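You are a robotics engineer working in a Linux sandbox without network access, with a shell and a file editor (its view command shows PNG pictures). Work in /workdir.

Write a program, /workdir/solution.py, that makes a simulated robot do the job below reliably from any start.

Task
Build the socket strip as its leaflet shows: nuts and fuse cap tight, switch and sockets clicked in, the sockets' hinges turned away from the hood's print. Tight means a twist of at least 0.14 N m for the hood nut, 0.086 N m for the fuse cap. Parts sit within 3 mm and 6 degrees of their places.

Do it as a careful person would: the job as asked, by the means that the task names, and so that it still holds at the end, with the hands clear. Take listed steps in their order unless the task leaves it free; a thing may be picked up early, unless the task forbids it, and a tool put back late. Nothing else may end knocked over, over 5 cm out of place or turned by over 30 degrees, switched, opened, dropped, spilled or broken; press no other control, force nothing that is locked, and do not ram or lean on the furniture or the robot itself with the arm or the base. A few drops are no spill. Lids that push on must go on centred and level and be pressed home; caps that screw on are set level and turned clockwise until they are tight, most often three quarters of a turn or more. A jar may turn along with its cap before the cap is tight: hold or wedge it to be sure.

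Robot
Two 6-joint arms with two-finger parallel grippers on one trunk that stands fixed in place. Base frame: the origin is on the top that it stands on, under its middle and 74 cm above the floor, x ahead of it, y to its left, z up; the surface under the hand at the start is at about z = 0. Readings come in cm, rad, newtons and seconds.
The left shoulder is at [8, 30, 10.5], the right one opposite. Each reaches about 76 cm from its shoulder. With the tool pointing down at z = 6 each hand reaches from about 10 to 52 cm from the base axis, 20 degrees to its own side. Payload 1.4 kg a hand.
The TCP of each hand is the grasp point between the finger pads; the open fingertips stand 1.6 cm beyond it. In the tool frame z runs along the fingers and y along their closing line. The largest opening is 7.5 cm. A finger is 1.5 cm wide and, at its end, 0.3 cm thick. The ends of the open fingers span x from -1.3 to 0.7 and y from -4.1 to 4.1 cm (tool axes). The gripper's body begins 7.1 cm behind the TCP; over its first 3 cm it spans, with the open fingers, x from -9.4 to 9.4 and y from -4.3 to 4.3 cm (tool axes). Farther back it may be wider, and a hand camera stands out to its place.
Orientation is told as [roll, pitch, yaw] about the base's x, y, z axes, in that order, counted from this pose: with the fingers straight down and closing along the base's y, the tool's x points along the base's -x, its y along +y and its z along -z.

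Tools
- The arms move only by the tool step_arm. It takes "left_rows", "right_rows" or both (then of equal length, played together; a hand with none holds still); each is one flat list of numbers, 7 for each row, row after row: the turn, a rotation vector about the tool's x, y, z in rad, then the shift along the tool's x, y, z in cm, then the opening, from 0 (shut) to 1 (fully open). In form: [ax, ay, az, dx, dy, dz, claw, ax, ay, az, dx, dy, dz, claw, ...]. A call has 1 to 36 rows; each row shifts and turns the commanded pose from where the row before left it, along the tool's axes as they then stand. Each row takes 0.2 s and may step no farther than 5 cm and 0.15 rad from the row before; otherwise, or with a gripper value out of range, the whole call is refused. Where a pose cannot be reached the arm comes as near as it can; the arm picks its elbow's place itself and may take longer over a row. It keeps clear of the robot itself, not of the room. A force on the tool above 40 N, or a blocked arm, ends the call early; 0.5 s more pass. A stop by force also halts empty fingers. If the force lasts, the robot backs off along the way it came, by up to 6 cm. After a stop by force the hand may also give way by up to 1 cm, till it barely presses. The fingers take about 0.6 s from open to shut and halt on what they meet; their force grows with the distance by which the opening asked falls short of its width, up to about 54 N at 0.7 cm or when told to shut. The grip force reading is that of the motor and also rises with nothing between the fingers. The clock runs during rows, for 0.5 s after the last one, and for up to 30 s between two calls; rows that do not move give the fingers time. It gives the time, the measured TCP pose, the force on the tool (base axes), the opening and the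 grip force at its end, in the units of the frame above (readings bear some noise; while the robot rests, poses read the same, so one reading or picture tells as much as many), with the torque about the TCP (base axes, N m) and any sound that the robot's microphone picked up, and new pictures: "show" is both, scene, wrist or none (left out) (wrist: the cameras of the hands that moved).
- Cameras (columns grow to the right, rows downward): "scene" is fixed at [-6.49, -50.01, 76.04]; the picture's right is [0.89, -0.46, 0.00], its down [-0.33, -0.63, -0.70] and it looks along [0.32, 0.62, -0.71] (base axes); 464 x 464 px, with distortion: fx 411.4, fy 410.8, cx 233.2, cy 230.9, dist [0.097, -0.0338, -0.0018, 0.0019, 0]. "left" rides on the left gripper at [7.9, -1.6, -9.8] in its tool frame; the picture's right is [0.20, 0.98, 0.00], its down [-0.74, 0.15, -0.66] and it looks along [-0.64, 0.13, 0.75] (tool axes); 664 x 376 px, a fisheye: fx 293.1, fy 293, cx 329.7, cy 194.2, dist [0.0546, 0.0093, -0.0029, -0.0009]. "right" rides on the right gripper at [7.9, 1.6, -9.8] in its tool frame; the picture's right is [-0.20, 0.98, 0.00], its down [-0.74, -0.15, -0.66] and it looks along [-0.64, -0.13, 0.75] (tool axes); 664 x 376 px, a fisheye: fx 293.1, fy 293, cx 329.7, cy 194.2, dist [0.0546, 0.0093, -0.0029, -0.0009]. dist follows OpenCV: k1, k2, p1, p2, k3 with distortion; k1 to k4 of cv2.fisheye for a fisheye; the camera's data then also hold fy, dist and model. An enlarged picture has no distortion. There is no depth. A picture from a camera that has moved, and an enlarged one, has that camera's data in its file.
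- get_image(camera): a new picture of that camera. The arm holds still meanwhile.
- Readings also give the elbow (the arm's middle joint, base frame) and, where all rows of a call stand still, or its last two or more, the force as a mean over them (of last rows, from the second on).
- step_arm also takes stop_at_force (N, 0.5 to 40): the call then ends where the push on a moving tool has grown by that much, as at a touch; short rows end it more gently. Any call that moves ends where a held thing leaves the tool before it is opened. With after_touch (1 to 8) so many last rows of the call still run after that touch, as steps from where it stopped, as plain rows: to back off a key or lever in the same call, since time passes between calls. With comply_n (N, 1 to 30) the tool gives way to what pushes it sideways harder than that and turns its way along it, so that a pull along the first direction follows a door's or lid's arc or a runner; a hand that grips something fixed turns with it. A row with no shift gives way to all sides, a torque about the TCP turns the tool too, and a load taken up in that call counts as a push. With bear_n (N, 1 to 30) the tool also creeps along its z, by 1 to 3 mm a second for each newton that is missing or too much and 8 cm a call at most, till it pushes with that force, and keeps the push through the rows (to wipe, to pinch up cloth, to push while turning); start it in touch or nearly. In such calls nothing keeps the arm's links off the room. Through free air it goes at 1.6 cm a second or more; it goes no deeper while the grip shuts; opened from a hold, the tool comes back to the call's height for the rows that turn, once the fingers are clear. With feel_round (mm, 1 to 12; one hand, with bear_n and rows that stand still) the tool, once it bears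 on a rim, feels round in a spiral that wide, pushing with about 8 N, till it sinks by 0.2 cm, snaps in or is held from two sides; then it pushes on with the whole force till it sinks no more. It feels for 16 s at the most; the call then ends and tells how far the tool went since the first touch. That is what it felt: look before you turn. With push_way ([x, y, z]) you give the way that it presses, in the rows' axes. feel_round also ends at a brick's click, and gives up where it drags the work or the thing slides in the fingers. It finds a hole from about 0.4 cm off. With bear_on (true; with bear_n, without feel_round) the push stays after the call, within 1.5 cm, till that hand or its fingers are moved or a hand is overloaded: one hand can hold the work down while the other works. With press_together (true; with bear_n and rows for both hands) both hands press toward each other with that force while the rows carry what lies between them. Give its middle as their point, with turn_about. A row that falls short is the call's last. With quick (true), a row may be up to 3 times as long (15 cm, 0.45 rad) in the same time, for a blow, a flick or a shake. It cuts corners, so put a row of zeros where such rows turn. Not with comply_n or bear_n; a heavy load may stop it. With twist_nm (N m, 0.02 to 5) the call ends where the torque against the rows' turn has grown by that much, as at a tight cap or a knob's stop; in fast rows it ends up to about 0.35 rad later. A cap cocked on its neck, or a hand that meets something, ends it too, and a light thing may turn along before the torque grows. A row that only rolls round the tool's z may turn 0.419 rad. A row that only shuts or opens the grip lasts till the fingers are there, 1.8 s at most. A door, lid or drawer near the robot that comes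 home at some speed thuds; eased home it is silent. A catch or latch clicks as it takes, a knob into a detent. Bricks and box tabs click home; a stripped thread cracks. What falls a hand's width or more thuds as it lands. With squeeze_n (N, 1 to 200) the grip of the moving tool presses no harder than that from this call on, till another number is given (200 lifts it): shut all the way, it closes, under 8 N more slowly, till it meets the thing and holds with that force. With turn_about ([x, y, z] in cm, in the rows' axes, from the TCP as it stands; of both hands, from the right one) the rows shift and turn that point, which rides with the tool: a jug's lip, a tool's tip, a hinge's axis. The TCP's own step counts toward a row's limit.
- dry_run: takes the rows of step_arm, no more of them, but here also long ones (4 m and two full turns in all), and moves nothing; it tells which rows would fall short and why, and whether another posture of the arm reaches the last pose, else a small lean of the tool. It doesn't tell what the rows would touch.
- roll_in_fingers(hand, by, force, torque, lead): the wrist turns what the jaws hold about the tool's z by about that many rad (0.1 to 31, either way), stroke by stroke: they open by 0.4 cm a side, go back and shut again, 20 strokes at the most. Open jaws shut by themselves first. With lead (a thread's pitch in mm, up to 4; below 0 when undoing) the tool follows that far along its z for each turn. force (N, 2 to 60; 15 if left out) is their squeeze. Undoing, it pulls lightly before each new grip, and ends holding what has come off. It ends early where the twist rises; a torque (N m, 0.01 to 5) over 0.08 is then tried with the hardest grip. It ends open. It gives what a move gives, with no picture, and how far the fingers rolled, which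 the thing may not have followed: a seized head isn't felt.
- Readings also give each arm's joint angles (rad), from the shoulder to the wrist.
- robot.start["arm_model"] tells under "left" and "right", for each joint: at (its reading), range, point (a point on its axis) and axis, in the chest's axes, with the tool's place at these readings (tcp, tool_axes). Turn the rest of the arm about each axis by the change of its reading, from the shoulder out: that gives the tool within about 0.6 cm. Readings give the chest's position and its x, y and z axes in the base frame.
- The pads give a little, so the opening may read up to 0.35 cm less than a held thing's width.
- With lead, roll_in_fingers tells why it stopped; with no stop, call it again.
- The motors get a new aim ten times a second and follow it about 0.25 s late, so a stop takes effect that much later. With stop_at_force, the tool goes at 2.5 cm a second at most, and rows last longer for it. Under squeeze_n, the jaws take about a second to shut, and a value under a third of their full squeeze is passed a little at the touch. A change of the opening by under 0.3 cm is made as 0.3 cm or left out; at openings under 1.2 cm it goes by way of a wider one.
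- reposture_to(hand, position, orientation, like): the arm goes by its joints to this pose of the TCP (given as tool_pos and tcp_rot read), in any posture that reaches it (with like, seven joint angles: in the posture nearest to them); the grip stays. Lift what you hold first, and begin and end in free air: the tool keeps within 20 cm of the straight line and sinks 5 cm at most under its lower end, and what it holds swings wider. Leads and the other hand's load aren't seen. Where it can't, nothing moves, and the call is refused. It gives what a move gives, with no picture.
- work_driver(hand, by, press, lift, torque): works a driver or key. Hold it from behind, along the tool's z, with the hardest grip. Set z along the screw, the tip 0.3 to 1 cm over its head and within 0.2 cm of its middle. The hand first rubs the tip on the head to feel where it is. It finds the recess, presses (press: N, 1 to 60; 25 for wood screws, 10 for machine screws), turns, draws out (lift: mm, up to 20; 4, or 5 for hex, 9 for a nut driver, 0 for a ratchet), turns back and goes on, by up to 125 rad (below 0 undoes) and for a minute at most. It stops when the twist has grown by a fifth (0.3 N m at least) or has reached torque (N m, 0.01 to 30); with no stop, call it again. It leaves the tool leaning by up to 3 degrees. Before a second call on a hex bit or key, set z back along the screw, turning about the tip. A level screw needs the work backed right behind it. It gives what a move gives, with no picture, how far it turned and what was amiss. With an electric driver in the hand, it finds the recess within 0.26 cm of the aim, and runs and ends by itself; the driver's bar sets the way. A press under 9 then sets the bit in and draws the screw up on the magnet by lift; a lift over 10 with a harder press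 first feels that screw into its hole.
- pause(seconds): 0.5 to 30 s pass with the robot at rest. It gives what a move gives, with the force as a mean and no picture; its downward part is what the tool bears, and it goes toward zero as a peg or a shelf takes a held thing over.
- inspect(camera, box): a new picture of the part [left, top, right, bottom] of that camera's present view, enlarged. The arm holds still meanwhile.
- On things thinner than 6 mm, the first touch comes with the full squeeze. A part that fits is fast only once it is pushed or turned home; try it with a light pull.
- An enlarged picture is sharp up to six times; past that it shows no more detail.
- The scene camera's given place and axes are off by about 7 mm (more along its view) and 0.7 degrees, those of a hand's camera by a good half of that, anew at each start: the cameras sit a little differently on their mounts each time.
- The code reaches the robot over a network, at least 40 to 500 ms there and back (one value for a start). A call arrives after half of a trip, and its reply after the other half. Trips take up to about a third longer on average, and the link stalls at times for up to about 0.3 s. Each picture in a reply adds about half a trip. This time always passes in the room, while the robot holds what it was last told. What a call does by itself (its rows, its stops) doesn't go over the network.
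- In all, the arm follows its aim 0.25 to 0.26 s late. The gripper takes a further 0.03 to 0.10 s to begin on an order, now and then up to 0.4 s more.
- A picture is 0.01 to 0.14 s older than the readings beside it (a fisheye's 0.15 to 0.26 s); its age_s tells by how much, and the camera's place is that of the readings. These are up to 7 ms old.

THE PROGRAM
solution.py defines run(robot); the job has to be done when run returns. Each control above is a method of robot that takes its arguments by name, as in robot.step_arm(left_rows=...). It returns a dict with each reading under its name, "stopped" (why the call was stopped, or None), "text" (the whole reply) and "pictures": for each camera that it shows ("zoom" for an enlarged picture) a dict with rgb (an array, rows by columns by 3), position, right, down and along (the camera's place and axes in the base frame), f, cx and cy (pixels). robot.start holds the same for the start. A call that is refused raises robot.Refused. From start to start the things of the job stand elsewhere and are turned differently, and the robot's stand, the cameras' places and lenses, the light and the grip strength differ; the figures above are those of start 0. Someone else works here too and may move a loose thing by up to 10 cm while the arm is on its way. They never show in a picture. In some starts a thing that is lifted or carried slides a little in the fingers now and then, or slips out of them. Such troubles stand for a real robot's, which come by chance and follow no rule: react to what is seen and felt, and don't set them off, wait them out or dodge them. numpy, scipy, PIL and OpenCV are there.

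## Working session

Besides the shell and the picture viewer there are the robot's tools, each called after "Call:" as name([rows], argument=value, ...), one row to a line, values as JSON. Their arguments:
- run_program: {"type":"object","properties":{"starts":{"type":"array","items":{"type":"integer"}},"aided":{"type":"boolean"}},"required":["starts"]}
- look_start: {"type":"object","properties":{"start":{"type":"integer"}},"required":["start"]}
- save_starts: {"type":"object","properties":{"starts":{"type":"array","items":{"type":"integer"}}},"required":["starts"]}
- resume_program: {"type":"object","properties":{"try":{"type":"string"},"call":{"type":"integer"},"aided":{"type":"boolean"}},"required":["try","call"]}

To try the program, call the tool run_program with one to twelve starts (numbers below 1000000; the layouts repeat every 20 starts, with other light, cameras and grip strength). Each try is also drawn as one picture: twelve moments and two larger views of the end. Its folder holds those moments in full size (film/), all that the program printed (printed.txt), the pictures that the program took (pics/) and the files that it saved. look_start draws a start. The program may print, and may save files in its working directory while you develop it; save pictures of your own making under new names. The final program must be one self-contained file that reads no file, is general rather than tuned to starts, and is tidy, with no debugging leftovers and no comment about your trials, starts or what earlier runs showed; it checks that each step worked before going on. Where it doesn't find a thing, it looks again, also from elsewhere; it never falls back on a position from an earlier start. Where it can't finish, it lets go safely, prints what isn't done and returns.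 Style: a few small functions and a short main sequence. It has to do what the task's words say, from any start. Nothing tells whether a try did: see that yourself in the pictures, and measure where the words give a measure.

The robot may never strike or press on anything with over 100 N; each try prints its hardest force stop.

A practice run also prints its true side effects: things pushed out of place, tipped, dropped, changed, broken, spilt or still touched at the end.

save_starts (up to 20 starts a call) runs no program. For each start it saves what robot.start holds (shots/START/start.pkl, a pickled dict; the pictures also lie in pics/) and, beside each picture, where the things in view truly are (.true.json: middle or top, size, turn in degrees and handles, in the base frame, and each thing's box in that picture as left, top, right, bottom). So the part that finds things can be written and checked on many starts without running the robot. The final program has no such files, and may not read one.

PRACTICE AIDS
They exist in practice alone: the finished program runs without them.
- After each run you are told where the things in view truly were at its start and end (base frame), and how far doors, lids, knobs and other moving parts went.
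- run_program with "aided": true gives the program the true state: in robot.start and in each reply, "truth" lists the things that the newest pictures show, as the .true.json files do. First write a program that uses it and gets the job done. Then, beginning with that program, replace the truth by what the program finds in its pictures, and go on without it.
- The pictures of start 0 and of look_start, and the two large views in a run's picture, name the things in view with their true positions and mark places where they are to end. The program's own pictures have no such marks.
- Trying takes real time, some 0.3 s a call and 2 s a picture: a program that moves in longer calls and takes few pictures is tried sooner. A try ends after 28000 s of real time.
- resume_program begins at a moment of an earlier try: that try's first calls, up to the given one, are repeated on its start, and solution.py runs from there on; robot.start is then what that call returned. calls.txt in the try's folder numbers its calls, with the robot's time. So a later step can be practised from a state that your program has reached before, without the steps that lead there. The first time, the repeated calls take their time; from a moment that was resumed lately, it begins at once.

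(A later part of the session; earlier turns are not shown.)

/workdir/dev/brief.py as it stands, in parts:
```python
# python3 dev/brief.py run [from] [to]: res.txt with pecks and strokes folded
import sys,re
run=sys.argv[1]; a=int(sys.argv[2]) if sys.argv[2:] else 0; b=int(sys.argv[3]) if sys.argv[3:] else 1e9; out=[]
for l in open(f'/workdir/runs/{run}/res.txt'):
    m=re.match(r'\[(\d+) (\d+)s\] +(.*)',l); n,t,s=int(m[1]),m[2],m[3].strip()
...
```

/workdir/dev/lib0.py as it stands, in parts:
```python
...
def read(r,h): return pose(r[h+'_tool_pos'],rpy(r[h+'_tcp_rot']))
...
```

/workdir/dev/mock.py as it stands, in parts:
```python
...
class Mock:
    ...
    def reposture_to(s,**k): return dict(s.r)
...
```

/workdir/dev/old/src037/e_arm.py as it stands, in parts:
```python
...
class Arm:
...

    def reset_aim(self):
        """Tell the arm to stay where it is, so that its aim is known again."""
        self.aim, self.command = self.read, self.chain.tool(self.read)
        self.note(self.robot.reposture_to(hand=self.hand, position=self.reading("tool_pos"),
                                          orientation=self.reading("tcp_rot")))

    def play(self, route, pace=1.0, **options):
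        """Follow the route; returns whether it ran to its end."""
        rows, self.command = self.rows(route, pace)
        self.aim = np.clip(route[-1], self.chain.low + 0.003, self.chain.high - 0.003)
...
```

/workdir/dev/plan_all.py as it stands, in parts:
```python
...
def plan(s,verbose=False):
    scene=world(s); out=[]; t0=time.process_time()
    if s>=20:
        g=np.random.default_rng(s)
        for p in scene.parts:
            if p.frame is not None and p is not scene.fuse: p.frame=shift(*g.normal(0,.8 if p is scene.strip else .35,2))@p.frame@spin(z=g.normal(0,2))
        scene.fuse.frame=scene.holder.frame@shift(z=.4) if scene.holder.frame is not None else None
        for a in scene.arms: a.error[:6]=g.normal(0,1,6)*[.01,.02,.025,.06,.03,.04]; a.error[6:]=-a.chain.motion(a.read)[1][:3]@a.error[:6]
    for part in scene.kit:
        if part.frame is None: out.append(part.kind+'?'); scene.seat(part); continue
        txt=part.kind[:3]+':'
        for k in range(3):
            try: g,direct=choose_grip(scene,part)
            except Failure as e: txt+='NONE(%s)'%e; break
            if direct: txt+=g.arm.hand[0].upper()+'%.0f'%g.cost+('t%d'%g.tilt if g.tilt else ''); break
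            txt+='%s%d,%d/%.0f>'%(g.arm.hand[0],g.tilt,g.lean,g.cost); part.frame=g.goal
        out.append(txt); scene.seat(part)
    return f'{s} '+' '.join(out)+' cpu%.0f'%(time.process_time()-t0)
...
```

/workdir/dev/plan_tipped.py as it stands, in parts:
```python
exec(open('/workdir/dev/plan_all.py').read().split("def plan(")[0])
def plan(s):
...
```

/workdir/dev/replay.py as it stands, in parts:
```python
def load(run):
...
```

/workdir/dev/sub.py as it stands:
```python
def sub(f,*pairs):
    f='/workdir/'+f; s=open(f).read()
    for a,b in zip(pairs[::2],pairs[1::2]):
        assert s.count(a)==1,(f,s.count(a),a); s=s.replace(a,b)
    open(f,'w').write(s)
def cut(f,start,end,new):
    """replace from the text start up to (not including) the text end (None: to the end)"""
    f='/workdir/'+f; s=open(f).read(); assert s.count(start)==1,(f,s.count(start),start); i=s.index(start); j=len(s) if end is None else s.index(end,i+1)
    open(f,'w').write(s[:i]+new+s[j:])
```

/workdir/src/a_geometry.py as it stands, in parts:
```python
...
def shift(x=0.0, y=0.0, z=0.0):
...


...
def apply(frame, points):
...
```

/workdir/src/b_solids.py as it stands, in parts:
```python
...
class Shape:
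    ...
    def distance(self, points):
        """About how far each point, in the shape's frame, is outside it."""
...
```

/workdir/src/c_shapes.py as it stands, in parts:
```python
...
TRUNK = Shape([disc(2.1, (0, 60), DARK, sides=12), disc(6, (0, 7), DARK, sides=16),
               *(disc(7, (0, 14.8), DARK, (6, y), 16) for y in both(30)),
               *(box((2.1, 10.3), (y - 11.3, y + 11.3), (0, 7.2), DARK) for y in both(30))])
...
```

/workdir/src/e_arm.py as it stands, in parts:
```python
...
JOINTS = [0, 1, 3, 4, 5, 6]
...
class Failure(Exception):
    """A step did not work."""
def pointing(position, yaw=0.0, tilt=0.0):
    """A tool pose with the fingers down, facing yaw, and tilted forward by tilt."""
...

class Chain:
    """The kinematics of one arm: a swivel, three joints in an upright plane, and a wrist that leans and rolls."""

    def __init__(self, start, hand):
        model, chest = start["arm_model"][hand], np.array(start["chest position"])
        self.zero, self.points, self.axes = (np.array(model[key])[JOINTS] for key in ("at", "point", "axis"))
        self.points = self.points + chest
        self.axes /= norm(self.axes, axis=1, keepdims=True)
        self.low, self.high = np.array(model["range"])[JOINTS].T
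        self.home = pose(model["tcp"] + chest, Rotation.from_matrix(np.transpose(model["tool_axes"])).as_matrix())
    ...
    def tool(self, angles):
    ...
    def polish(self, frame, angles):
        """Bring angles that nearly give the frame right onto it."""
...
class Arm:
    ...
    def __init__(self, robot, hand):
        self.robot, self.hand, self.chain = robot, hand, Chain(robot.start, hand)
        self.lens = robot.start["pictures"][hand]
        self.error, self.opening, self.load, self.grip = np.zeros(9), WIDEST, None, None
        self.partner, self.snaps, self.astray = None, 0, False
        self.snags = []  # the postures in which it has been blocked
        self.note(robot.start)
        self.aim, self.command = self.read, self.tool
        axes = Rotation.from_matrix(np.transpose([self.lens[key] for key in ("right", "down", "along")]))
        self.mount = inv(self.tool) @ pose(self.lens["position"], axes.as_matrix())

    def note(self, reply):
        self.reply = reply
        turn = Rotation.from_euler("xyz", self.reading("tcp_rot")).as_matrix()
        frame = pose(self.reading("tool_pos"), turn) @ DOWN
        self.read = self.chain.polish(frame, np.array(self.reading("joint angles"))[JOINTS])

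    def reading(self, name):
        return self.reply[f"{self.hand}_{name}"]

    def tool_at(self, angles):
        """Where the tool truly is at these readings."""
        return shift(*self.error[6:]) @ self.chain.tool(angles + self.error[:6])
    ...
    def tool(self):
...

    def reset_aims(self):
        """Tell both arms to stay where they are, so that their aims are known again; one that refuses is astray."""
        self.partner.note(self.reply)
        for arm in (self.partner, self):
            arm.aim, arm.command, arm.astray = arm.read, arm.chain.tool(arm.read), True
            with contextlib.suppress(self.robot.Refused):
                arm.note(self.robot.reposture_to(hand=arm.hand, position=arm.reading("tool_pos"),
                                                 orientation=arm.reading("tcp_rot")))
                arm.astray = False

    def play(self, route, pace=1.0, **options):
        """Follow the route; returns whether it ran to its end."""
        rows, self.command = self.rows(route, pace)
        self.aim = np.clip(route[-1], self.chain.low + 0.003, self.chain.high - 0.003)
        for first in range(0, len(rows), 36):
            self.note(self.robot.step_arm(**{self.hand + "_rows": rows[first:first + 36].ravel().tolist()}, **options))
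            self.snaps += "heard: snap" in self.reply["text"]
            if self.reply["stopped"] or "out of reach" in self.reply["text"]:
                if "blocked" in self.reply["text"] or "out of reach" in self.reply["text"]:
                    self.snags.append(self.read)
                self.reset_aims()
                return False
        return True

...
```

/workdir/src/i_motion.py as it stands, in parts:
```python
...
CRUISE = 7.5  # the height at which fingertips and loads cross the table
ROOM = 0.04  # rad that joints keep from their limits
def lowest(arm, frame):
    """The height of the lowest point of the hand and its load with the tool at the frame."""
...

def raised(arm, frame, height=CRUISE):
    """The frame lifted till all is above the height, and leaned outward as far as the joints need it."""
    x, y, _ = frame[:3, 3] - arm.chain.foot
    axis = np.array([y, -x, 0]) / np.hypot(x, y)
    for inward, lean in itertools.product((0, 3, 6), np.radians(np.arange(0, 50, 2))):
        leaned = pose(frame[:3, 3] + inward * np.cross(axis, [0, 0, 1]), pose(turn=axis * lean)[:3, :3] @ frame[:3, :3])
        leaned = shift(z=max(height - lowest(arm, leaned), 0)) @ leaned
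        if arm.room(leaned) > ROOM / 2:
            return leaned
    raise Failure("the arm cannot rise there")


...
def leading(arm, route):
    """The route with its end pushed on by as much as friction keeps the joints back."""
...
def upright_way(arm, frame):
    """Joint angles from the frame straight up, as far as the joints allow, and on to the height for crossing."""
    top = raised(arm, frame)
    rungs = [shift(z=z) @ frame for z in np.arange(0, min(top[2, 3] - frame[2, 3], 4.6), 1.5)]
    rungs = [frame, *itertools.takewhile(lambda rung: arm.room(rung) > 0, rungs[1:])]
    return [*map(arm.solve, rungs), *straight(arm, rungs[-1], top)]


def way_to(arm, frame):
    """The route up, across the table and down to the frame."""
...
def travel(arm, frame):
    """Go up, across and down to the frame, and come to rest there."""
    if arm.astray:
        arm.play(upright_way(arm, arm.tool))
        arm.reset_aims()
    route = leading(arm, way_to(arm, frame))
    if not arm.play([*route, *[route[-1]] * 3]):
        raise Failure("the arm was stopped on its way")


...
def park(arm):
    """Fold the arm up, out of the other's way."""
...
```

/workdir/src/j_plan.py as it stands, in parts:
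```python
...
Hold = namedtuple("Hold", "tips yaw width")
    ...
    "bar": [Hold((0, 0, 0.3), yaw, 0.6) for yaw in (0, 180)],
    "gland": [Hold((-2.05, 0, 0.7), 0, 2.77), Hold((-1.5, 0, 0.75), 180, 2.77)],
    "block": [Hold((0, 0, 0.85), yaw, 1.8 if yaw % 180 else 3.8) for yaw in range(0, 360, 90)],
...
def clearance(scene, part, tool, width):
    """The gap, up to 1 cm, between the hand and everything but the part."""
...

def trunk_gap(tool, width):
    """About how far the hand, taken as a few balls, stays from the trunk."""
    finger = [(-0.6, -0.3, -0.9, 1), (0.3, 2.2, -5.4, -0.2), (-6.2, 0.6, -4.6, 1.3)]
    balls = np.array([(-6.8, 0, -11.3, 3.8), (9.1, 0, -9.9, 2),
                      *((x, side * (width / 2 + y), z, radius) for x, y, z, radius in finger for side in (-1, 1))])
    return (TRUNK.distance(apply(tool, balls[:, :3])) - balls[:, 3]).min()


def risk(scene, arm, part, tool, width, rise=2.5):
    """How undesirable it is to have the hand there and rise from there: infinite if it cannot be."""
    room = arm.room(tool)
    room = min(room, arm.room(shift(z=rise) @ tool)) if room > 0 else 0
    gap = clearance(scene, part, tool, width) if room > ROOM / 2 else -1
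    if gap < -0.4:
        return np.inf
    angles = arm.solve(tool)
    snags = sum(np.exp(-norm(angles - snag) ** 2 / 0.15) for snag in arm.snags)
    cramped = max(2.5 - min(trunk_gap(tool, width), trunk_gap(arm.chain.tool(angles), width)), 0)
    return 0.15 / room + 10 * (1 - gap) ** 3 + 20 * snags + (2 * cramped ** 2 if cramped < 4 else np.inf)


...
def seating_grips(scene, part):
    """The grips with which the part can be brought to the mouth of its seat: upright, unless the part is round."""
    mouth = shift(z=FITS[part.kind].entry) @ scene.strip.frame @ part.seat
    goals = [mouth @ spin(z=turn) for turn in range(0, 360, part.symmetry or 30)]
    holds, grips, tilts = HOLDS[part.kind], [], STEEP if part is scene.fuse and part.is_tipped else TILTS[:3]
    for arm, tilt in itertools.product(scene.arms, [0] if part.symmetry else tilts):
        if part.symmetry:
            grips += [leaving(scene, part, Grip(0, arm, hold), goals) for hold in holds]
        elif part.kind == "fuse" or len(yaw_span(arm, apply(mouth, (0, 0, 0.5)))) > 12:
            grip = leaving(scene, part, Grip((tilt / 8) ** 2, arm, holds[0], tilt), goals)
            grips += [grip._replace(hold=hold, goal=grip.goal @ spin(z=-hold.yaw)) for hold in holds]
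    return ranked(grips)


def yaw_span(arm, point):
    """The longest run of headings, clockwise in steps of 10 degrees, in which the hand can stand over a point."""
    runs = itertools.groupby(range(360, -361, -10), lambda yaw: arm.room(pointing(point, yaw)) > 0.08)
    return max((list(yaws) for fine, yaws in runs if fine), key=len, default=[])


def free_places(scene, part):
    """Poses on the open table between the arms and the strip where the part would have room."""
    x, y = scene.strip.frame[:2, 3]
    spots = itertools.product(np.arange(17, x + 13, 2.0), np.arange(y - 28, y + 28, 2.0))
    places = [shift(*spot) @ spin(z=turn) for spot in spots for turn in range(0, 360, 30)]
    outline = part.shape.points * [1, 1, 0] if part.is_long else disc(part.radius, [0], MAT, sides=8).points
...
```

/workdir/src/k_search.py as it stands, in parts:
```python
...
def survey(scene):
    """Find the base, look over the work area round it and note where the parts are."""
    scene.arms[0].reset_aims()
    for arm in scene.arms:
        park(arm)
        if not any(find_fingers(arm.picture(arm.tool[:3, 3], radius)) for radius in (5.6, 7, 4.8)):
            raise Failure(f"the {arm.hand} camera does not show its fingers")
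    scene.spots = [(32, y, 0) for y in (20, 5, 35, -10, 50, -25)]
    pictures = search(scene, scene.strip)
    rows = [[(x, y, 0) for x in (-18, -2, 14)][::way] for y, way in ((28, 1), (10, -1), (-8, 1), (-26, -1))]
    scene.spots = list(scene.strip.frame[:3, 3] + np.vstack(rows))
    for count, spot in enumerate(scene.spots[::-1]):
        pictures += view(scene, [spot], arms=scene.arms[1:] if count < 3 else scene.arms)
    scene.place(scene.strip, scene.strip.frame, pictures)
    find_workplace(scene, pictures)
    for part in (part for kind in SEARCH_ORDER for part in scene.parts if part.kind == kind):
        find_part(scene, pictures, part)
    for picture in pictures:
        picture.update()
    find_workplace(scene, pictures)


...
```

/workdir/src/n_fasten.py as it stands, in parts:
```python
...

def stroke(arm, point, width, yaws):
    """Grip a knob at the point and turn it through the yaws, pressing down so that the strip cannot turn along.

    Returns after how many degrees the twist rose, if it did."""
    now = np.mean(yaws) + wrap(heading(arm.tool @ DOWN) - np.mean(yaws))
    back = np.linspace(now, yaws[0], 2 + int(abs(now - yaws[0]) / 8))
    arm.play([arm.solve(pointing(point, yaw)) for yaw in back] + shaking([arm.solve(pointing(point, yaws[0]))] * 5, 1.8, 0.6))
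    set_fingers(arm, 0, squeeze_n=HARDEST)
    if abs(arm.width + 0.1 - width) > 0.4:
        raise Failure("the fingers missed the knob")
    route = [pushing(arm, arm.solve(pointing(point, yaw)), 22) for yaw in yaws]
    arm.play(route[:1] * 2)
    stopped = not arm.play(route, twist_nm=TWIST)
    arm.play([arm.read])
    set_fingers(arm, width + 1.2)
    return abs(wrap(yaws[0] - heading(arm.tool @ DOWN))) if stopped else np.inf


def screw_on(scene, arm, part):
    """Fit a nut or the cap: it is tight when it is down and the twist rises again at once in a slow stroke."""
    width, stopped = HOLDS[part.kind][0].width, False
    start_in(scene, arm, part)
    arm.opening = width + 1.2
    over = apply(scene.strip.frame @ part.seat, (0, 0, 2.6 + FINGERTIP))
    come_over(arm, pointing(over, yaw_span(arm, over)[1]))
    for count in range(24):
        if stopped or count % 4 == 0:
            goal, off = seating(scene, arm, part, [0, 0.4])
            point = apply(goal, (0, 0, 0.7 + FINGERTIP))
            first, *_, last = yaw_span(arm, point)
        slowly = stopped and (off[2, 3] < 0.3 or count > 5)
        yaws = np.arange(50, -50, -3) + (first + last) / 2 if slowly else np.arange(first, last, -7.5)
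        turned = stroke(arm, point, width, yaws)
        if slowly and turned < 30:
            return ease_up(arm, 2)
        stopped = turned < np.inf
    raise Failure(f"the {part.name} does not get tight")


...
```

```bash
cd /workdir && export OMP_NUM_THREADS=1 && python3 dev/brief.py 047_start310 145 215 | cut -c1-170; cat dev/grasps.py | head -40; grep -h -A1 "pick gland" runs/04[047]_start*/res.txt | grep -v "^--" | sed 's/to (.*//' | paste - - | awk '{$1="";$2="";print}' | cut -c1-190
```

```text
== 145 326s gland
148 pick gland (46.2 28.7 0.0|-93) left cost 0.7 yaw 0 tilt 0 lean 0 to (31.7 26.5 2.1|-90)
153 grip off (-1 -4 +38|+3.2 -1.3 -2.3) w 2.53
156 sight (-11 +0 +280|-0.1 -0.4 +0.2)  w 2.53
158 peck +5-16:144
160 sight (+11 -18 +145|-0.1 +0.2 -0.1)  w 2.53
161 peck +10-16:145 +5-15:145 +7-19:144 +13-19:144 +4-17:144 +20-21:142 +9-21:144 +8-29:141 +22-27:140 -8-24:113 -12-23:107 -14-24:106 -9-28:107 -14-27:106 -15-28:105 -3-
184 seating (+33 -1 +64|+1.9 -17.8 +1.5) 
184 FAILURE the gland has not gone home
186 SEARCH base
190 place base (31.8 11.5 0.0|-89)
195 pick gland (31.4 26.5 0.8|-87) left cost 5.4 yaw 180 tilt 0 lean 0 to (31.6 26.5 2.1|-89)
201 FAILURE the gland is not to be seen in the fingers
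201 SEARCH base
205 place base (31.5 11.3 0.0|-91)
213 SEARCH gland
# python3 dev/grasps.py run first last: replay, printing the miss after each move of a grasp and the gaps to the obstacles
exec(open('/workdir/dev/prod.py').read()); exec(open('/workdir/dev/harness.py').read()); exec(open('/workdir/dev/fake.py').read())
GOAL=None
@hook('pick')
def _(f,scene,part,grip):
    global GOAL; GOAL=part.frame@tool_for(grip.hold,grip.tilt,grip.lean); hand=hand_shape(round(grip.gape,1))
    gaps=[(round(o.shape.distance(apply(inv(o.frame)@GOAL,hand.wire)).min(),1),i,o.name,hand.wire[o.shape.distance(apply(inv(o.frame)@GOAL,hand.wire)).argmin()].round(1).tolist()) for i,o in enumerate(scene.obstacles(part))]
    print(TAP.n,part.name,at(GOAL),'workplace',at(scene.workplace),sorted(gaps)[:2],'q',grip.arm.solve(GOAL).round(2),'room %.2f'%grip.arm.room(GOAL))
    try: f(scene,part,grip)
    finally: GOAL=None
@hook('play',Arm)
def _(f,arm,route,*a,**k):
    ok=f(arm,route,*a,**k)
    if GOAL is not None and not arm.load: print('   ',TAP.n,'miss',(arm.tool-GOAL)[:3,3].round(2),'aim-read',((arm.aim-arm.read)*1000).round(0),'F',arm.reading('ft_force'),arm.reading('ft_torque'))
    return ok
replay(sys.argv[1],int(sys.argv[2]),int(sys.argv[3]))
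  pick gland (20.3 19.4 0.0|68) left cost 0.8 yaw 0 tilt 0 lean 0 [149 290s] grip off (-13 -3 -6|+0.1 +1.2 -0.3) w 2.63
  pick gland (47.7 46.3 0.0|132) left cost 2.4 yaw 180 tilt 0 lean 0 [134 324s] FAILURE the left hand does not get to its grip
  pick gland (47.6 46.4 0.0|132) left cost 1.9 yaw 0 tilt -15 lean 0 [148 358s] grip off (-2 -1 +31|+0.4 -1.5 -0.1) w 2.66
  pick gland (43.0 43.5 0.0|118) left cost 0.8 yaw 0 tilt 0 lean 0 [162 386s] grip off (-14 -1 +26|+0.3 -1.4 -0.3) w 2.66
  pick gland (23.2 6.0 0.0|26) left cost 0.7 yaw 0 tilt 0 lean 0 [143 312s] grip off (+13 +1 +2|+0.1 +0.5 +0.4) w 2.64
  pick gland (44.5 60.9 0.0|128) left cost 3.2 yaw 0 tilt 0 lean 8 [132 286s] grip off (-5 +4 +8|+0.2 -1.4 -0.4) w 2.61
  pick gland (35.1 55.2 0.0|120) left cost 0.9 yaw 180 tilt 0 lean 0 [144 311s] grip off (-3 -0 -8|-0.1 -0.2 -0.0) w 2.61
  pick gland (46.1 28.8 0.0|-93) left cost 0.8 yaw 0 tilt 0 lean 0 [139 314s] grip off (-11 -3 +10|-0.0 +1.7 -0.7) w 2.64
  pick gland (47.2 40.9 0.0|-166) left cost 2.2 yaw 180 tilt 20 lean 0 [202 443s] grip off (-17 +0 +4|-0.9 +1.4 +0.7) w 2.63
  pick gland (31.1 37.5 0.0|180) left cost 0.9 yaw 180 tilt 0 lean 0 [215 465s] grip off (+14 +1 +21|-0.3 +0.2 +0.3) w 2.63
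  pick gland (15.6 26.8 0.0|27) left cost 5.9 yaw 0 tilt -15 lean 0 [140 300s] grip off (-21 -2 +23|-0.1 +2.1 -0.3) w 2.64
  pick gland (35.0 38.1 0.0|86) left cost 0.7 yaw 0 tilt 0 lean 0 [156 318s] grip off (-8 -2 +12|+1.0 +0.4 -0.8) w 2.63
  pick gland (24.0 23.9 0.0|53) left cost 0.6 yaw 0 tilt 0 lean 0 [139 283s] grip off (-5 -4 +3|+0.1 +0.7 -1.5) w 2.65
  pick gland (22.3 23.4 0.0|104) left cost 0.8 yaw 180 tilt 0 lean 0 [136 320s] grip off (-7 +1 -1|+0.6 +0.3 -0.1) w 2.62
  pick gland (15.4 -2.7 0.0|-43) left cost 0.6 yaw 0 tilt 0 lean 0 [138 280s] grip off (-27 -0 +44|-0.6 +0.1 +0.3) w 2.65
  pick gland (20.5 -3.0 0.0|-11) left cost 0.6 yaw 0 tilt 0 lean 0 [161 347s] grip off (-20 -3 +4|-0.3 +1.7 -0.6) w 2.65
  pick gland (21.2 6.8 0.0|93) left cost 0.8 yaw 180 tilt 0 lean 0 [147 290s] grip off (-8 -1 +12|-1.3 +0.7 +0.0) w 2.62
  pick gland (49.0 44.8 0.0|21) left cost 3.2 yaw 0 tilt 0 lean 0 [139 289s] grip off (+2 +1 -1|+0.1 +0.8 -0.2) w 2.62
  pick gland (17.2 7.6 0.0|152) left cost 0.8 yaw 180 tilt 0 lean 0 [136 271s] grip off (-12 +2 +9|+0.2 +0.4 +0.3) w 2.64
  pick gland (21.4 20.5 0.0|148) left cost 3.9 yaw 180 tilt 0 lean 0 [154 329s] grip off (-8 +1 -7|+0.3 +0.0 +0.0) w 2.63
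  pick gland (14.2 27.5 0.0|107) left cost 17.9 yaw 180 tilt 0 lean 16 [136 305s] grip off (+8 -9 +20|+0.9 +0.2 -0.0) w 2.54
  pick gland (22.9 28.7 0.0|-120) left cost 0.8 yaw 180 tilt 0 lean 0 [148 330s] grip off (-13 -1 -21|-0.9 +0.2 -0.2) w 2.64
  pick gland (44.3 60.9 0.0|129) left cost 3.0 yaw 180 tilt 0 lean 0 [141 277s] grip off (-11 -1 +40|-1.1 +0.8 +0.2) w 2.63
  pick gland (46.8 40.7 0.0|-166) left cost 1.1 yaw 180 tilt 10 lean 0 [170 359s] grip off (-8 -1 -10|+0.6 +0.4 -0.4) w 2.64
  pick gland (29.2 37.7 0.0|-150) left cost 0.9 yaw 180 tilt 0 lean 0 [182 376s] grip off (-2 -1 -15|-0.3 -0.7 -0.0) w 2.64
  pick gland (9.8 46.6 0.0|74) left cost 4.7 yaw 0 tilt -20 lean 0 [134 257s] grip off (-5 -1 +25|+0.7 +0.0 +0.2) w 2.66
  pick gland (17.0 51.0 0.0|-30) left cost 0.7 yaw 180 tilt 0 lean 0 [148 286s] grip off (+14 +2 +11|+0.2 -2.8 -0.4) w 2.62
  pick gland (15.6 26.9 0.0|27) left cost 15.8 yaw 0 tilt -10 lean -8 [146 340s] grip off (-7 -12 +3|+0.8 +1.6 -2.8) w 2.62
  pick gland (22.9 26.7 0.0|-90) left cost 0.8 yaw 180 tilt 0 lean 0 [159 372s] grip off (-6 -0 +3|-0.9 -0.2 +0.2) w 2.62
  pick gland (51.3 38.8 0.0|-93) left cost 1.5 yaw 0 tilt 0 lean 0 [136 287s] grip off (-26 -1 +27|-0.0 +0.7 -0.3) w 2.65
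  pick gland (44.2 3.5 0.0|-159) left cost 2.3 yaw 180 tilt 20 lean 0 [270 510s] grip off (-1 -1 +10|-0.8 +1.3 +0.4) w 2.63
  pick gland (32.7 28.3 0.0|149) left cost 0.9 yaw 180 tilt 0 lean 0 [283 533s] grip off (-10 -1 -3|-0.6 +0.4 +0.0) w 2.63
  pick gland (20.3 19.4 0.0|68) left cost 0.8 yaw 0 tilt 0 lean 0 [142 342s] grip off (-22 -1 -9|+0.4 +0.9 -0.4) w 2.63
  pick gland (47.8 46.4 0.0|133) left cost 1.4 yaw 180 tilt 10 lean 0 [146 319s] grip off (+6 -1 +4|-0.3 +1.0 +0.1) w 2.64
  pick gland (42.9 45.2 0.0|150) left cost 1.1 yaw 180 tilt 0 lean 0 [160 344s] grip off (+0 +0 +5|-0.3 +0.3 +0.2) w 2.64
  pick gland (23.0 6.1 0.0|27) left cost 0.7 yaw 0 tilt 0 lean 0 [138 280s] grip off (-16 +1 +13|+0.7 +1.1 -0.2) w 2.64
  pick gland (14.9 27.3 0.0|108) left cost 17.7 yaw 180 tilt 0 lean 8 [143 298s] ! left hand out of reach, approached as far as the arm can: row 2 (row 2: the arm would meet the robot's body
  pick gland (23.2 28.1 0.0|-123) left cost 0.8 yaw 180 tilt 0 lean 0 [166 336s] grip off (+8 +3 -19|+1.6 -0.6 +0.4) w 2.62
  pick gland (14.4 50.6 0.2|142) left cost 12.2 yaw 0 tilt 47 lean 0 [433 787s] FAILURE the left hand does not get to its grip
  pick gland (14.3 50.7 0.2|155) left cost 31.4 yaw 0 tilt 47 lean 0 [448 815s] FAILURE the left fingers missed their grip
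  pick gland (44.5 61.1 0.0|129) left cost 5.8 yaw 180 tilt 0 lean 0 [151 329s] grip off (-8 -0 +6|+0.5 +2.0 -0.3) w 2.64
  pick gland (46.2 28.7 0.0|-93) left cost 0.7 yaw 0 tilt 0 lean 0 [153 338s] grip off (-1 -4 +38|+3.2 -1.3 -2.3) w 2.53
  pick gland (31.4 26.5 0.8|-87) left cost 5.4 yaw 180 tilt 0 lean 0 [201 468s] FAILURE the gland is not to be seen in the fingers
  pick gland (17.2 -2.1 1.4|63) left cost 1.4 yaw 180 tilt 0 lean 0 [913 1662s] grip off (-21 +5 +29|-0.3 -0.4 +0.3) w 2.62
  pick gland (31.4 26.7 1.1|-92) left cost 0.8 yaw 0 tilt 0 lean 0 [951 1766s] grip off (-2 -11 +20|-0.1 -0.7 -1.2) w 2.32
  pick gland (16.6 25.8 0.0|27) left cost 10.0 yaw 0 tilt -30 lean -8 [148 315s] grip off (+28 -25 +2|-0.0 +0.9 -4.1) w 2.63
  pick gland (20.9 23.9 0.0|89) left cost 0.8 yaw 180 tilt 0 lean 0 [161 341s] grip off (-14 +0 +3|-0.3 +0.8 +0.0) w 2.63
  pick gland (35.0 38.1 0.0|86) left cost 0.7 yaw 0 tilt 0 lean 0 [167 365s] grip off (+4 -3 +3|+0.3 +0.7 -0.6) w 2.63
  pick gland (50.5 40.9 0.0|-92) left cost 2.6 yaw 0 tilt 0 lean 0 [158 311s] grip off (-1 +4 +32|-0.0 +1.1 +0.7) w 2.64
  pick gland (24.0 23.7 0.0|53) left cost 0.6 yaw 0 tilt 0 lean 0 [144 301s] grip off (-16 -3 +17|+0.5 +1.8 -0.7) w 2.65
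  pick gland (22.5 23.4 0.0|104) left cost 0.7 yaw 180 tilt 0 lean 0 [140 295s] grip off (-13 +0 -5|+0.1 +0.4 -0.3) w 2.62
  pick gland (15.3 -2.4 0.0|-43) left cost 0.6 yaw 0 tilt 0 lean 0 [161 326s] grip off (-3 +0 +23|-0.4 +0.7 -0.2) w 2.65
```

```bash
cd /workdir && export OMP_NUM_THREADS=1
cat > /tmp/ed.py <<'E'
exec(open('/workdir/dev/sub.py').read())
sub('src/j_plan.py','''def trunk_gap(tool, width):
    """About how far the hand, taken as a few balls, stays from the trunk."""
    finger = [(-0.6, -0.3, -0.9, 1), (0.3, 2.2, -5.4, -0.2), (-6.2, 0.6, -4.6, 1.3)]
    balls = np.array([(-6.8, 0, -11.3, 3.8), (9.1, 0, -9.9, 2),
                      *((x, side * (width / 2 + y), z, radius) for x, y, z, radius in finger for side in (-1, 1))])
    return (TRUNK.distance(apply(tool, balls[:, :3])) - balls[:, 3]).min()


''','',
'''    room = arm.room(tool)
    room = min(room, arm.room(shift(z=rise) @ tool)) if room > 0 else 0
    gap = clearance(scene, part, tool, width) if room > ROOM / 2 else -1
''','''    room, above = arm.room(tool), arm.room(shift(z=rise) @ tool)
    gap = clearance(scene, part, tool, width) if room > ROOM / 2 and above > -2 * ROOM else -1
''',
'''    return 0.15 / room + 10 * (1 - gap) ** 3 + 20 * snags + (2 * cramped ** 2 if cramped < 4 else np.inf)
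''','''    stretched = 0.15 / max(min(room, above), 0.01)
    return stretched + 10 * (1 - gap) ** 3 + 20 * snags + (2 * cramped ** 2 if cramped < 4 else np.inf)
''',
'''[Hold((-2.05, 0, 0.7), 0, 2.77), Hold((-1.5, 0, 0.75), 180, 2.77)]''','''[Hold((-2.05, 0, 0.52), 0, 2.77), Hold((-1.68, 0, 0.45), 180, 2.77)]''')
sub('src/e_arm.py','''class Chain:
''','''def trunk_gap(tool, width):
    """About how far the hand, taken as a few balls, stays from the trunk."""
    finger = [(-0.6, -0.3, -0.9, 1), (0.3, 2.2, -5.4, -0.2), (-6.2, 0.6, -4.6, 1.3)]
    balls = np.array([(-6.8, 0, -11.3, 3.8), (9.1, 0, -9.9, 2),
                      *((x, side * (width / 2 + y), z, radius) for x, y, z, radius in finger for side in (-1, 1))])
    return (TRUNK.distance(apply(tool, balls[:, :3])) - balls[:, 3]).min()


class Chain:
''',
'''        self.partner, self.snaps, self.astray = None, 0, False
''','''        self.partner, self.snaps = None, 0
        self.astray = True  # whether the robot's aim for it may differ from the one that is noted here
''',
'''        self.read = self.chain.polish(frame, np.array(self.reading("joint angles"))[JOINTS])
''','''        self.read = self.chain.polish(frame, np.array(self.reading("joint angles"))[JOINTS])
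        self.astray |= self.is_cramped(frame)

    def is_cramped(self, frame):
        """Whether the hand would be so near the trunk that the robot may bend its way."""
        return trunk_gap(frame, self.width) < 2
''',
'''    def reset_aims(self):
        """Tell both arms to stay where they are, so that their aims are known again; one that refuses is astray."""
        self.partner.note(self.reply)
        for arm in (self.partner, self):
            arm.aim, arm.command, arm.astray = arm.read, arm.chain.tool(arm.read), True
            with contextlib.suppress(self.robot.Refused):
                arm.note(self.robot.reposture_to(hand=arm.hand, position=arm.reading("tool_pos"),
                                                 orientation=arm.reading("tcp_rot")))
                arm.astray = False
''','''    def reset_aim(self):
        """Tell the arm to stay where it is, so that its aim is known again."""
        self.aim, self.command, self.astray = self.read, self.chain.tool(self.read), False
        try:
            self.note(self.robot.reposture_to(hand=self.hand, position=self.reading("tool_pos"),
                                              orientation=self.reading("tcp_rot")))
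        except self.robot.Refused:
            self.astray = True
''',
'''                self.reset_aims()
                return False
''','''                self.partner.note(self.reply)
                self.partner.reset_aim()
                self.reset_aim()
                return False
''')
sub('src/i_motion.py','''def raised(arm, frame, height=CRUISE):
''','''def lifted(arm, frame, rise):
    """The frame moved up, and a little away from the trunk where that is near."""
    frame, turns = shift(z=rise) @ frame, np.radians(range(0, 360, 30))
    if not arm.is_cramped(frame):
        return frame
    return max((shift(*0.3 * rise * np.array([np.cos(turn), np.sin(turn)])) @ frame for turn in turns),
               key=lambda aside: trunk_gap(aside, arm.width))


def raised(arm, frame, height=CRUISE):
''',
'''        leaned = shift(z=max(height - lowest(arm, leaned), 0)) @ leaned
''','''        leaned = lifted(arm, leaned, max(height - lowest(arm, leaned), 0))
''',
'''    rungs = [shift(z=z) @ frame for z in np.arange(0, min(top[2, 3] - frame[2, 3], 4.6), 1.5)]
''','''    rungs = [lifted(arm, frame, z) for z in np.arange(0, min(top[2, 3] - frame[2, 3], 4.6), 1.5)]
''',
'''    if arm.astray:
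        arm.play(upright_way(arm, arm.tool))
        arm.reset_aims()
    route = leading(arm, way_to(arm, frame))
    if not arm.play([*route, *[route[-1]] * 3]):
        raise Failure("the arm was stopped on its way")
''','''    for goal in [raised(arm, frame), frame] if arm.astray else [frame]:
        route = leading(arm, way_to(arm, goal))
        if not arm.play([*route, *[route[-1]] * 3]):
            raise Failure("the arm was stopped on its way")
        if arm.astray and not arm.is_cramped(arm.tool):
            arm.reset_aim()
''')
sub('src/k_search.py','''    scene.arms[0].reset_aims()
    for arm in scene.arms:
        park(arm)
''','''    for arm in scene.arms:
        arm.reset_aim()
        park(arm)
''')
E
python3 /tmp/ed.py; grep -n "reset_aims" src/*.py dev/harness.py dev/mock.py; cat dev/mock.py | head -50; cat dev/prod.py | head -30
```

```text
dev/harness.py:177:        if reset: scene.arms[0].reset_aims()
dev/mock.py:34:    scene.arms[0].reset_aims()
# logic-only dry run: perfect kinematics, no contact, perfect fits
exec(open('/workdir/dev/prod.py').read()); exec(open('/workdir/dev/harness.py').read())
class Mock:
    class Refused(Exception): pass
    def __init__(s,n):
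        s.start=pickle.load(open(f'/workdir/shots/{n}/start.pkl','rb')); s.r={k:v for k,v in s.start.items() if k!='pictures'}; s.t=0; s.n=dict(step=0,inspect=0,dry=0)
        s.ch={h:Chain(s.start,h) for h in('left','right')}; s.cmd={}; s.q={}
        for h in s.ch: s.q[h]=np.array(s.r[h+'_joint angles'])[JOINTS]; s.cmd[h]=s.ch[h].tool(s.q[h])
        s.r.update(stopped=None,text='',pictures={}); s.width=1; s.twist=0
    def step_arm(s,**k):
        h='left' if 'left_rows' in k else 'right'; rows=np.reshape(k[h+'_rows'],(-1,7)); assert 1<=len(rows)<=36 and np.isfinite(rows).all()
        s.twist+='twist_nm' in k; stop='twist_nm' in k and s.twist%10 in(9,0)
        for r in rows[:3 if stop else None]:
            assert norm(r[:3])<=.15 and norm(r[3:6])<=5 and 0<=r[6]<=1,r
            s.cmd[h]=s.cmd[h]@pose(r[3:6],r[:3])
        q=s.ch[h].polish(s.cmd[h],s.ch[h].solve(s.cmd[h])); F=s.cmd[h]; s.t+=.2*len(rows)+.8; s.n['step']+=1
        j=np.zeros(7); j[JOINTS]=q; s.r.update({h+'_joint angles':j,h+'_tool_pos':F[:3,3],h+'_tcp_rot':Rotation.from_matrix((F@DOWN)[:3,:3]).as_euler('xyz'),h+'_gripper_width':rows[-1,6]*7.5 or s.width,'t':s.t})
        return dict(s.r,stopped='twist' if stop else None)
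    def reposture_to(s,**k): return dict(s.r)
    def dry_run(s,**k):
        rows=np.reshape(list(k.values())[0],(-1,7)); assert len(rows)<=36,len(rows); s.n['dry']+=1; return dict(text='ok')
    def inspect(s,camera,box):
        assert 0<=box[0]<box[2]<=664 and 0<=box[1]<box[3]<=376,box; s.n['inspect']+=1
        return dict(text='',pictures=dict(zoom=dict(rgb=np.full((664,664,3),120,np.uint8),f=500.,cx=332.,cy=332.)))
if __name__=='__main__':
    n=int(sys.argv[1]); os.makedirs('/tmp/rp',exist_ok=True); os.chdir('/tmp/rp'); open('res.txt','w'); M=Mock(n); scene=Scene(Tap(M,0,True)); aided(scene,truth(n))
    Scene.match=lambda self,picture,body,spread: Fit(body.frame,.85,100,inv(spread)*4)
    @hook('grasp')
    def _(f,arm,tool,width,sq): M.width=width; return f(arm,tool,width,sq)
    @hook('hood_is_down')
    def _(f,*a): f(*a); return True
    @hook('press')
    def _(f,arm,*a): f(arm,*a); arm.snaps+=1
    scene.arms[0].reset_aims()
    for A in scene.arms: park(A)
    for p in scene.spots[::-1]+[None]: res('view',p,[(x.arm.hand,x.eye.round(),x.tool[:3,3].round(),x.tool[:3,2].round(1)) for x in view(scene,[p] if p else scene.strip.ends(scene.strip.frame))])
    for part in scene.kit:
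        if part.frame is not None: mount(scene,part)
    withdraw(scene); print(M.t,M.n)
# loads the production modules into the caller's globals:  exec(open('/workdir/dev/prod.py').read())
import glob,pickle,json,sys,os,time
sys.path.insert(0,'/workdir/dev')
_src=globals().get('SRC','/workdir/src')
for _f in sorted(glob.glob(_src+'/[a-z]_*.py')): exec(compile(open(_f).read(),_f,'exec'))
from mont import mont
np.set_printoptions(precision=3,suppress=True,linewidth=200)
def draw(pic,body,others=(),im=None,k=1.5,gain=1.):
    if im is None: im=cv2.convertScaleAbs(cv2.resize(pic.rgb,None,fx=k,fy=k,interpolation=cv2.INTER_CUBIC),alpha=gain)
    e=outline(pic,body,others,spacing=4,limit=3000)
    if len(e.points)<2: return im
    o,s=edge_offsets(pic,body.frame,e,3); ok=(s*np.exp(-.5*(o/1.6)**2)).max(1)
    for p,g in zip((pic.pixels(apply(body.frame,e.points))+.5)*k-.5,ok):
        cv2.circle(im,tuple(np.round(p*16).astype(int)),12,(0,255,255) if g>.3 else (255,0,255),-1,cv2.LINE_AA,4)
    return im
def truth(s):
    out=[]
    for c in ('scene','left','right'):
        for t in json.load(open(f'/workdir/shots/{s%20}/pics/000_{c}.true.json'))['things']:
            if not any(o['name']==t['name'] and o['centre']==t['centre'] for o in out): out.append(t)
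    return out
class Recorder:
    """wraps the robot and logs every call"""
    def __init__(s,robot): s.robot=robot; s.start=robot.start; s.Refused=robot.Refused; s.log=[]
    def __getattr__(s,name):
        f=getattr(s.robot,name)
        def call(**k):
            r=f(**k); s.log.append((name,k,dict(r))); return r
        return call
    def save(s,**extra): pickle.dump(dict(start=dict(s.start),log=s.log,**extra),open('log.pkl','wb'))
```

```bash
cd /workdir && export OMP_NUM_THREADS=1 && sed -i 's/scene.arms\[0\].reset_aims()/[A.reset_aim() for A in scene.arms]/' dev/mock.py dev/harness.py && python3 - <<'E'
s=open('/workdir/dev/plan_all.py').read()
s=s.replace("for a in scene.arms: a.error[:6]=g.normal(0,1,6)*[.01,.02,.025,.06,.03,.04]; a.error[6:]","for a in scene.arms: a.error[:6]=g.normal(0,1,6)*[.01,.02,.025,.06,.03,.04]; a.error[3]=a.error[3] if s<1000 else -.13 if s<2000 else .13; a.error[6:]")
open('/workdir/dev/plan_all.py','w').write(s)
E
time python3 dev/mock.py 2 | tail -3; time python3 dev/plan_all.py $(seq 1000 1019) | sed 's/bar://g; s/soc:/s:/g' | cut -c1-230
```

```text
1269.3999999999985 {'step': 464, 'inspect': 96, 'dry': 30}
1000 l-20,0/4>L5 L1 L5 gla:L1 blo:L1 hoo:L1 nut:L4t10 nut:R7t20 fus:L1 cap:L2 swi:L1 s:r0,0/1>L1 s:r0,0/1>L2 s:r10,0/1>L16 cpu10
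1001 l-20,0/3>L5 l10,0/2>L1 L5 gla:L1 blo:L1 hoo:L2 nut:L2 nut:NONE(no hand can take the nut) fus:L7t20 cap:r20,0/3>L2 swi:L4 s:r10,0/1>L2 s:r0,0/1>L5 s:l-10,0/6>L15 cpu19
1002 L5 l10,0/1>L1 L5 gla:L1 blo:L1 hoo:L3 nut:r20,0/3>L1 nut:NONE(no hand can take the nut) fus:L3t10 cap:r0,0/1>L2 swi:L1 s:L4 s:l-10,0/1>L3 s:r0,0/1>L16 cpu17
1003 L5 l-20,0/3>L1 L5 gla:l-10,0/2>L1 block? hoo:L2 nut:L1 nut:L3t10 fus:L2 cap:L5 swi:L1 s:L3 s:L5 s:r0,8/7>L9 cpu8
1004 L5 L9 L5 gla:l10,0/1>L1 blo:l30,8/9>L1 hoo:L1 nut:L1 nut:l20,0/3>L2 fus:L2 cap:l30,-8/17>L2 swi:l-20,0/9>L1 s:r0,0/1>L2 s:L2 s:r10,0/1>L2 cpu24
1005 L4 L6 L19 gla:L1 blo:L2 hoo:L6 nut:L3 nut:L2 fus:L1 cap:L2 swi:r0,0/1>L1 s:L6 s:r20,0/2>L2 s:r0,0/1>L3 cpu11
1006 L5 L1 L5 gla:L1 blo:l-10,8/5>L1 hoo:l0,0/2>L1 nut:L1 nut:NONE(no hand can take the nut) fus:L9t20 cap:L2 swi:L1 s:L4 s:r-10,0/2>L10 s:NONE(no hand can take the socket) cpu8
1007 L5 l10,0/1>L1 l-20,0/3>L5 gla:L1 blo:L2 hoo:L3 nut:L1 nut:R2 fus:L2 cap:r10,0/1>L2 swi:r-10,0/1>L1 s:r0,0/1>L2 s:r20,0/3>L3 s:L22 cpu20
1008 L5 L1 L5 gla:l-20,8/15>L1 blo:l-20,8/6>L1 hoo:L2 nut:L1 nut:L2 fus:L5t10 cap:L3 swi:l20,0/2>L1 s:L2 s:L2 s:l0,0/1>L2 cpu11
1009 L7 L1 L5 gla:l-10,-8/9>L2 blo:l0,8/18>L1 hoo:L1 nut:L2 nut:r-38,-8/17>L1 fus:L3t10 cap:L2 swi:r-30,0/7>L1 s:L4 s:L2 s:l-20,0/4>L2 cpu17
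1010 l-10,0/2>L5 L1 L8 gla:L2 blo:L1 hoo:l-20,0/3>L2 nut:r0,0/1>L1 nut:R2 fus:L7t20 cap:L4 swi:L1 s:r0,0/1>L3 s:r0,0/1>L13 s:l0,0/1>R16 cpu17
1011 L5 L1 l-38,0/11>L5 gla:l10,0/1>L1 blo:L1 hoo:L3 nut:r20,0/5>L1 nut:R2 fus:L2 cap:L2 swi:l20,0/3>L1 s:L2 s:r0,0/1>L3 s:r0,0/1>R16 cpu16
1012 L5 l20,0/3>L1 L5 gla:l-30,0/14>L3 blo:L1 hoo:L2 nut:l40,0/13>L3t10 nut:l30,0/18>L2 fus:L3t10 cap:L8t20 swi:r10,0/1>L2 s:l-10,0/5>L2 s:l-10,8/15>L2 s:l10,0/1>L2 cpu22
1013 L6 L1 L10 gla:NONE(the arm cannot rise there) blo:L1 hoo:L1 nut:l-38,8/16>L1 nut:l20,0/3>L2 fus:L6t10 cap:L2 swi:L1 s:l0,0/1>L2 s:L2 s:l10,0/2>L2 cpu16
1014 l-20,0/3>L5 L1 L5 gla:L1 blo:L1 hoo:l10,0/2>L1 nut:L1 nut:l30,0/7>R2 fus:L2 cap:L2 swi:L6 s:r0,0/1>L2 s:r0,0/1>L4 s:r10,0/1>L16 cpu16
1015 L15 L1 L4 gla:L2 blo:L1 hoo:L1 nut:L2 nut:L1 fus:L1 cap:L2 swi:L1 s:r0,0/1>L1 s:L2 s:r10,0/1>L2 cpu8
1016 L9 L2 L5 gla:L1 blo:l20,8/10>L1 hoo:L1 nut:L6 nut:L2 fus:L1 cap:r0,0/1>L2 swi:L3 s:L1 s:r0,0/1>L2 s:r0,0/1>L2 cpu10
1017 L5 L1 L9 gla:L1 blo:L1 hoo:L2 nut:L1 nut? fus:L2 cap:L2 swi:L1 s:r10,0/1>L2 s:L2 s:r20,0/3>L5 cpu6
1018 L5 L1 l-20,0/3>L5 gla:L1 blo:L1 hoo:l-10,0/2>L1 nut:r0,0/1>L1 nut:R2 fus:L2 cap:L2 swi:r-30,0/5>L1 s:r0,0/1>L2 s:r0,0/1>L3 s:r0,-8/3>L16 cpu21
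1019 l-20,0/3>L7 L1 R15 gla:l20,0/3>L1 blo:L1 hoo:L2 nut:L1 nut:l-38,8/11>R1 fus:L7t20 cap:L4 swi:L1 s:R4 s:R3 s:r10,0/1>R2 cpu13
real	0m16.313s
user	0m16.100s
sys	0m0.148s

real	2m30.178s
user	4m51.245s
sys	0m0.811s
```

```bash
cd /workdir && export OMP_NUM_THREADS=1 && cat > /tmp/errd.py <<'E'
import glob,pickle,numpy as np,re
np.set_printoptions(precision=3,suppress=True,linewidth=200)
E=[]
for d in sorted(glob.glob('/workdir/runs/04[0-7]_start*')):
    fs=sorted(glob.glob(d+'/state*.pkl'),key=lambda f:int(re.findall(r'(\d+)\.pkl',f)[0]))
    if not fs: continue
    try: st=pickle.load(open(fs[-1],'rb'))
    except Exception as e: continue
    for a in st['arms']: E.append(a['error'][:6])
E=np.array(E); print(len(E),E.mean(0),E.std(0)); print(np.sort(E[:,3])[:14],np.sort(E[:,3])[-8:]); print(np.sort(E[::2,3])[:10],E[::2,3].mean(),E[::2,3].std())
E
python3 /tmp/errd.py
```

```text
84 [ 0.     0.004 -0.004  0.005  0.004 -0.008] [0.005 0.006 0.011 0.047 0.022 0.03 ]
[-0.109 -0.1   -0.091 -0.081 -0.078 -0.072 -0.069 -0.065 -0.061 -0.06  -0.057 -0.051 -0.048 -0.046] [0.059 0.059 0.066 0.071 0.077 0.086 0.094 0.127]
[-0.109 -0.1   -0.091 -0.081 -0.078 -0.072 -0.069 -0.065 -0.061 -0.06 ] -0.013743324120244265 0.05002002436683273
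```

```bash
cd /workdir && export OMP_NUM_THREADS=1 && cat > /tmp/ed.py <<'E'
exec(open('/workdir/dev/sub.py').read())
sub('src/j_plan.py','''        elif part.kind == "fuse" or len(yaw_span(arm, apply(mouth, (0, 0, 0.5)))) > 12:
''','''        elif part.kind == "fuse" or can_turn(arm, apply(mouth, (0, 0, 0.5))):
''',
'''def yaw_span(arm, point):
    """The longest run of headings, clockwise in steps of 10 degrees, in which the hand can stand over a point."""
    runs = itertools.groupby(range(360, -361, -10), lambda yaw: arm.room(pointing(point, yaw)) > 0.08)
    return max((list(yaws) for fine, yaws in runs if fine), key=len, default=[])
''','''def can_turn(arm, point):
    """Whether the hand can stand upright at a point and turn there."""
    return sum(arm.room(pointing(point, yaw)) > 0.01 for yaw in range(0, 360, 10)) > 12
''')
sub('src/n_fasten.py','''def stroke(arm, point, width, yaws):
''','''def yaw_span(arm, point):
    """The first and the last heading, going clockwise, that the wrist can roll to over a point."""
    runs = itertools.groupby(range(360, -361, -10), lambda yaw: arm.room(pointing((*point[:2], 2), yaw)) > 0.08)
    yaws = max((list(yaws) for fine, yaws in runs if fine), key=len, default=[])
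    if len(yaws) < 12:
        raise Failure(f"the {arm.hand} hand has no room to turn")
    return yaws[0], yaws[-1]


def stroke(arm, point, width, yaws):
''',
'''yaw_span(arm, over)[1]))''','''yaw_span(arm, over)[0] - 10))''',
'''            first, *_, last = yaw_span(arm, point)
''','''            first, last = yaw_span(arm, point)
''')
E
python3 /tmp/ed.py; time python3 dev/plan_all.py 1001 1002 1006 1026 1021 1022 1046 1041 2001 2009 2013 2019 2008 2012 2004 2005| sed 's/bar://g; s/soc:/s:/g' | cut -c1-230
```

```text
1001 l-20,0/3>L5 l10,0/2>L1 L5 gla:L1 blo:L1 hoo:L2 nut:L2 nut:L4t10 fus:L7t20 cap:r20,0/3>L2 swi:L4 s:r10,0/1>L2 s:r0,0/1>L5 s:l-10,0/6>L15 cpu21
1002 L5 l10,0/1>L1 L5 gla:L1 blo:L1 hoo:L3 nut:r20,0/3>L1 nut:R4t10 fus:L3t10 cap:r0,0/1>L2 swi:L1 s:L4 s:l-10,0/1>L3 s:r0,0/1>L16 cpu19
1006 L5 L1 L5 gla:L1 blo:l-10,8/5>L1 hoo:l0,0/2>L1 nut:L1 nut:R3 fus:L9t20 cap:L2 swi:L1 s:L4 s:r-10,0/2>L10 s:NONE(no hand can take the socket) cpu9
1026 L4 L1 L5 gla:L1 blo:l-20,8/6>L1 hoo:L2 nut:L1 nut:R1 fus:L7t20 cap:L2 swi:L1 s:L2 s:r-10,0/1>L2 s:r10,0/1>L3 cpu10
1021 l-20,0/3>L4 l10,0/1>L1 L5 gla:L1 blo:L1 hoo:L1 nut:L2 nut:L2 fus:L7t20 cap:r20,0/3>L2 swi:L2 s:r10,0/1>L2 s:r0,0/1>L2 s:l-10,0/9>L8 cpu20
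1022 L5 l10,0/1>L1 L5 gla:L1 blo:L1 hoo:L3 nut:r20,0/4>L1 nut:R3t10 fus:L3t10 cap:r0,0/1>L2 swi:L1 s:L7 s:l-20,0/3>L4 s:r0,0/1>L16 cpu18
1046 L5 L1 L5 gla:L1 blo:l-10,8/6>L1 hoo:l10,0/2>L1 nut:L1 nut:R2 fus:L7t20 cap:L2 swi:L1 s:L6 s:r-10,0/1>L6 s:r10,0/1>L16 cpu12
1041 l-20,0/3>L5 l10,0/2>L1 L5 gla:L1 blo:L1 hoo:L2 nut:L4 nut:L3t10 fus:L7t20 cap:r20,0/6>L2 swi:L4 s:r10,0/1>L2 s:r0,0/1>L5 s:l20,-8/11>L15 cpu20
2001 l-20,0/5>L4 L1 L4 gla:L1 blo:L1 hoo:L1 nut:r0,0/3>L1 nut:L1 fus:L1 cap:r20,0/3>L1 swi:L1 s:r0,0/1>L1 s:r0,0/1>L1 s:l10,0/3>L1 cpu26
2009 L4 L2 L4 gla:L1 blo:l0,-16/25>L1 hoo:L1 nut:L1 nut:l-20,0/13>L1 fus:L1 cap:L1 swi:l-30,0/5>L1 s:L1 s:L1 s:l-20,0/3>L1 cpu15
2013 L4 L6 L9 gla:L13 blo:L3 hoo:L1 nut:l-30,-8/13>L1 nut:L5 fus:L1 cap:L1 swi:L1 s:l0,0/0>L1 s:L1 s:l10,0/1>L1 cpu15
2019 l-20,0/5>L4 L1 L14 gla:l20,0/2>L1 blo:L1 hoo:L1 nut:L2 nut:l0,8/12>R1 fus:L2 cap:L1 swi:L1 s:r10,-8/5>R1 s:R1 s:R3 cpu17
2008 L4 L1 L4 gla:l-20,8/10>L1 blo:l-38,0/7>L2 hoo:L1 nut:L1 nut:L1 fus:L1 cap:L7 swi:L1 s:L1 s:L1 s:l0,0/0>L1 cpu14
2012 L6 L1 L4 gla:l-20,0/4>L1 blo:L1 hoo:L1 nut:l40,0/13>L1 nut:l40,0/13>L1 fus:L1 cap:L1 swi:r10,0/2>L1 s:l0,-8/8>L1 s:l-20,8/17>L1 s:l0,0/0>L1 cpu22
2004 L4 L10 L4 gla:L2 blo:l30,8/9>L1 hoo:L1 nut:L1 nut:L1 fus:L1 cap:l40,0/12>L1 swi:l-30,0/14>L1 s:l0,0/0>L1 s:L1 s:R4 cpu15
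2005 L4 L5 L32 gla:L1 blo:L3 hoo:L1 nut:L1 nut:L1 fus:L1 cap:L1 swi:L1 s:L4 s:r10,0/1>R2 s:r0,0/1>R1 cpu9
real	2m14.815s
user	4m23.570s
sys	0m0.707s
```

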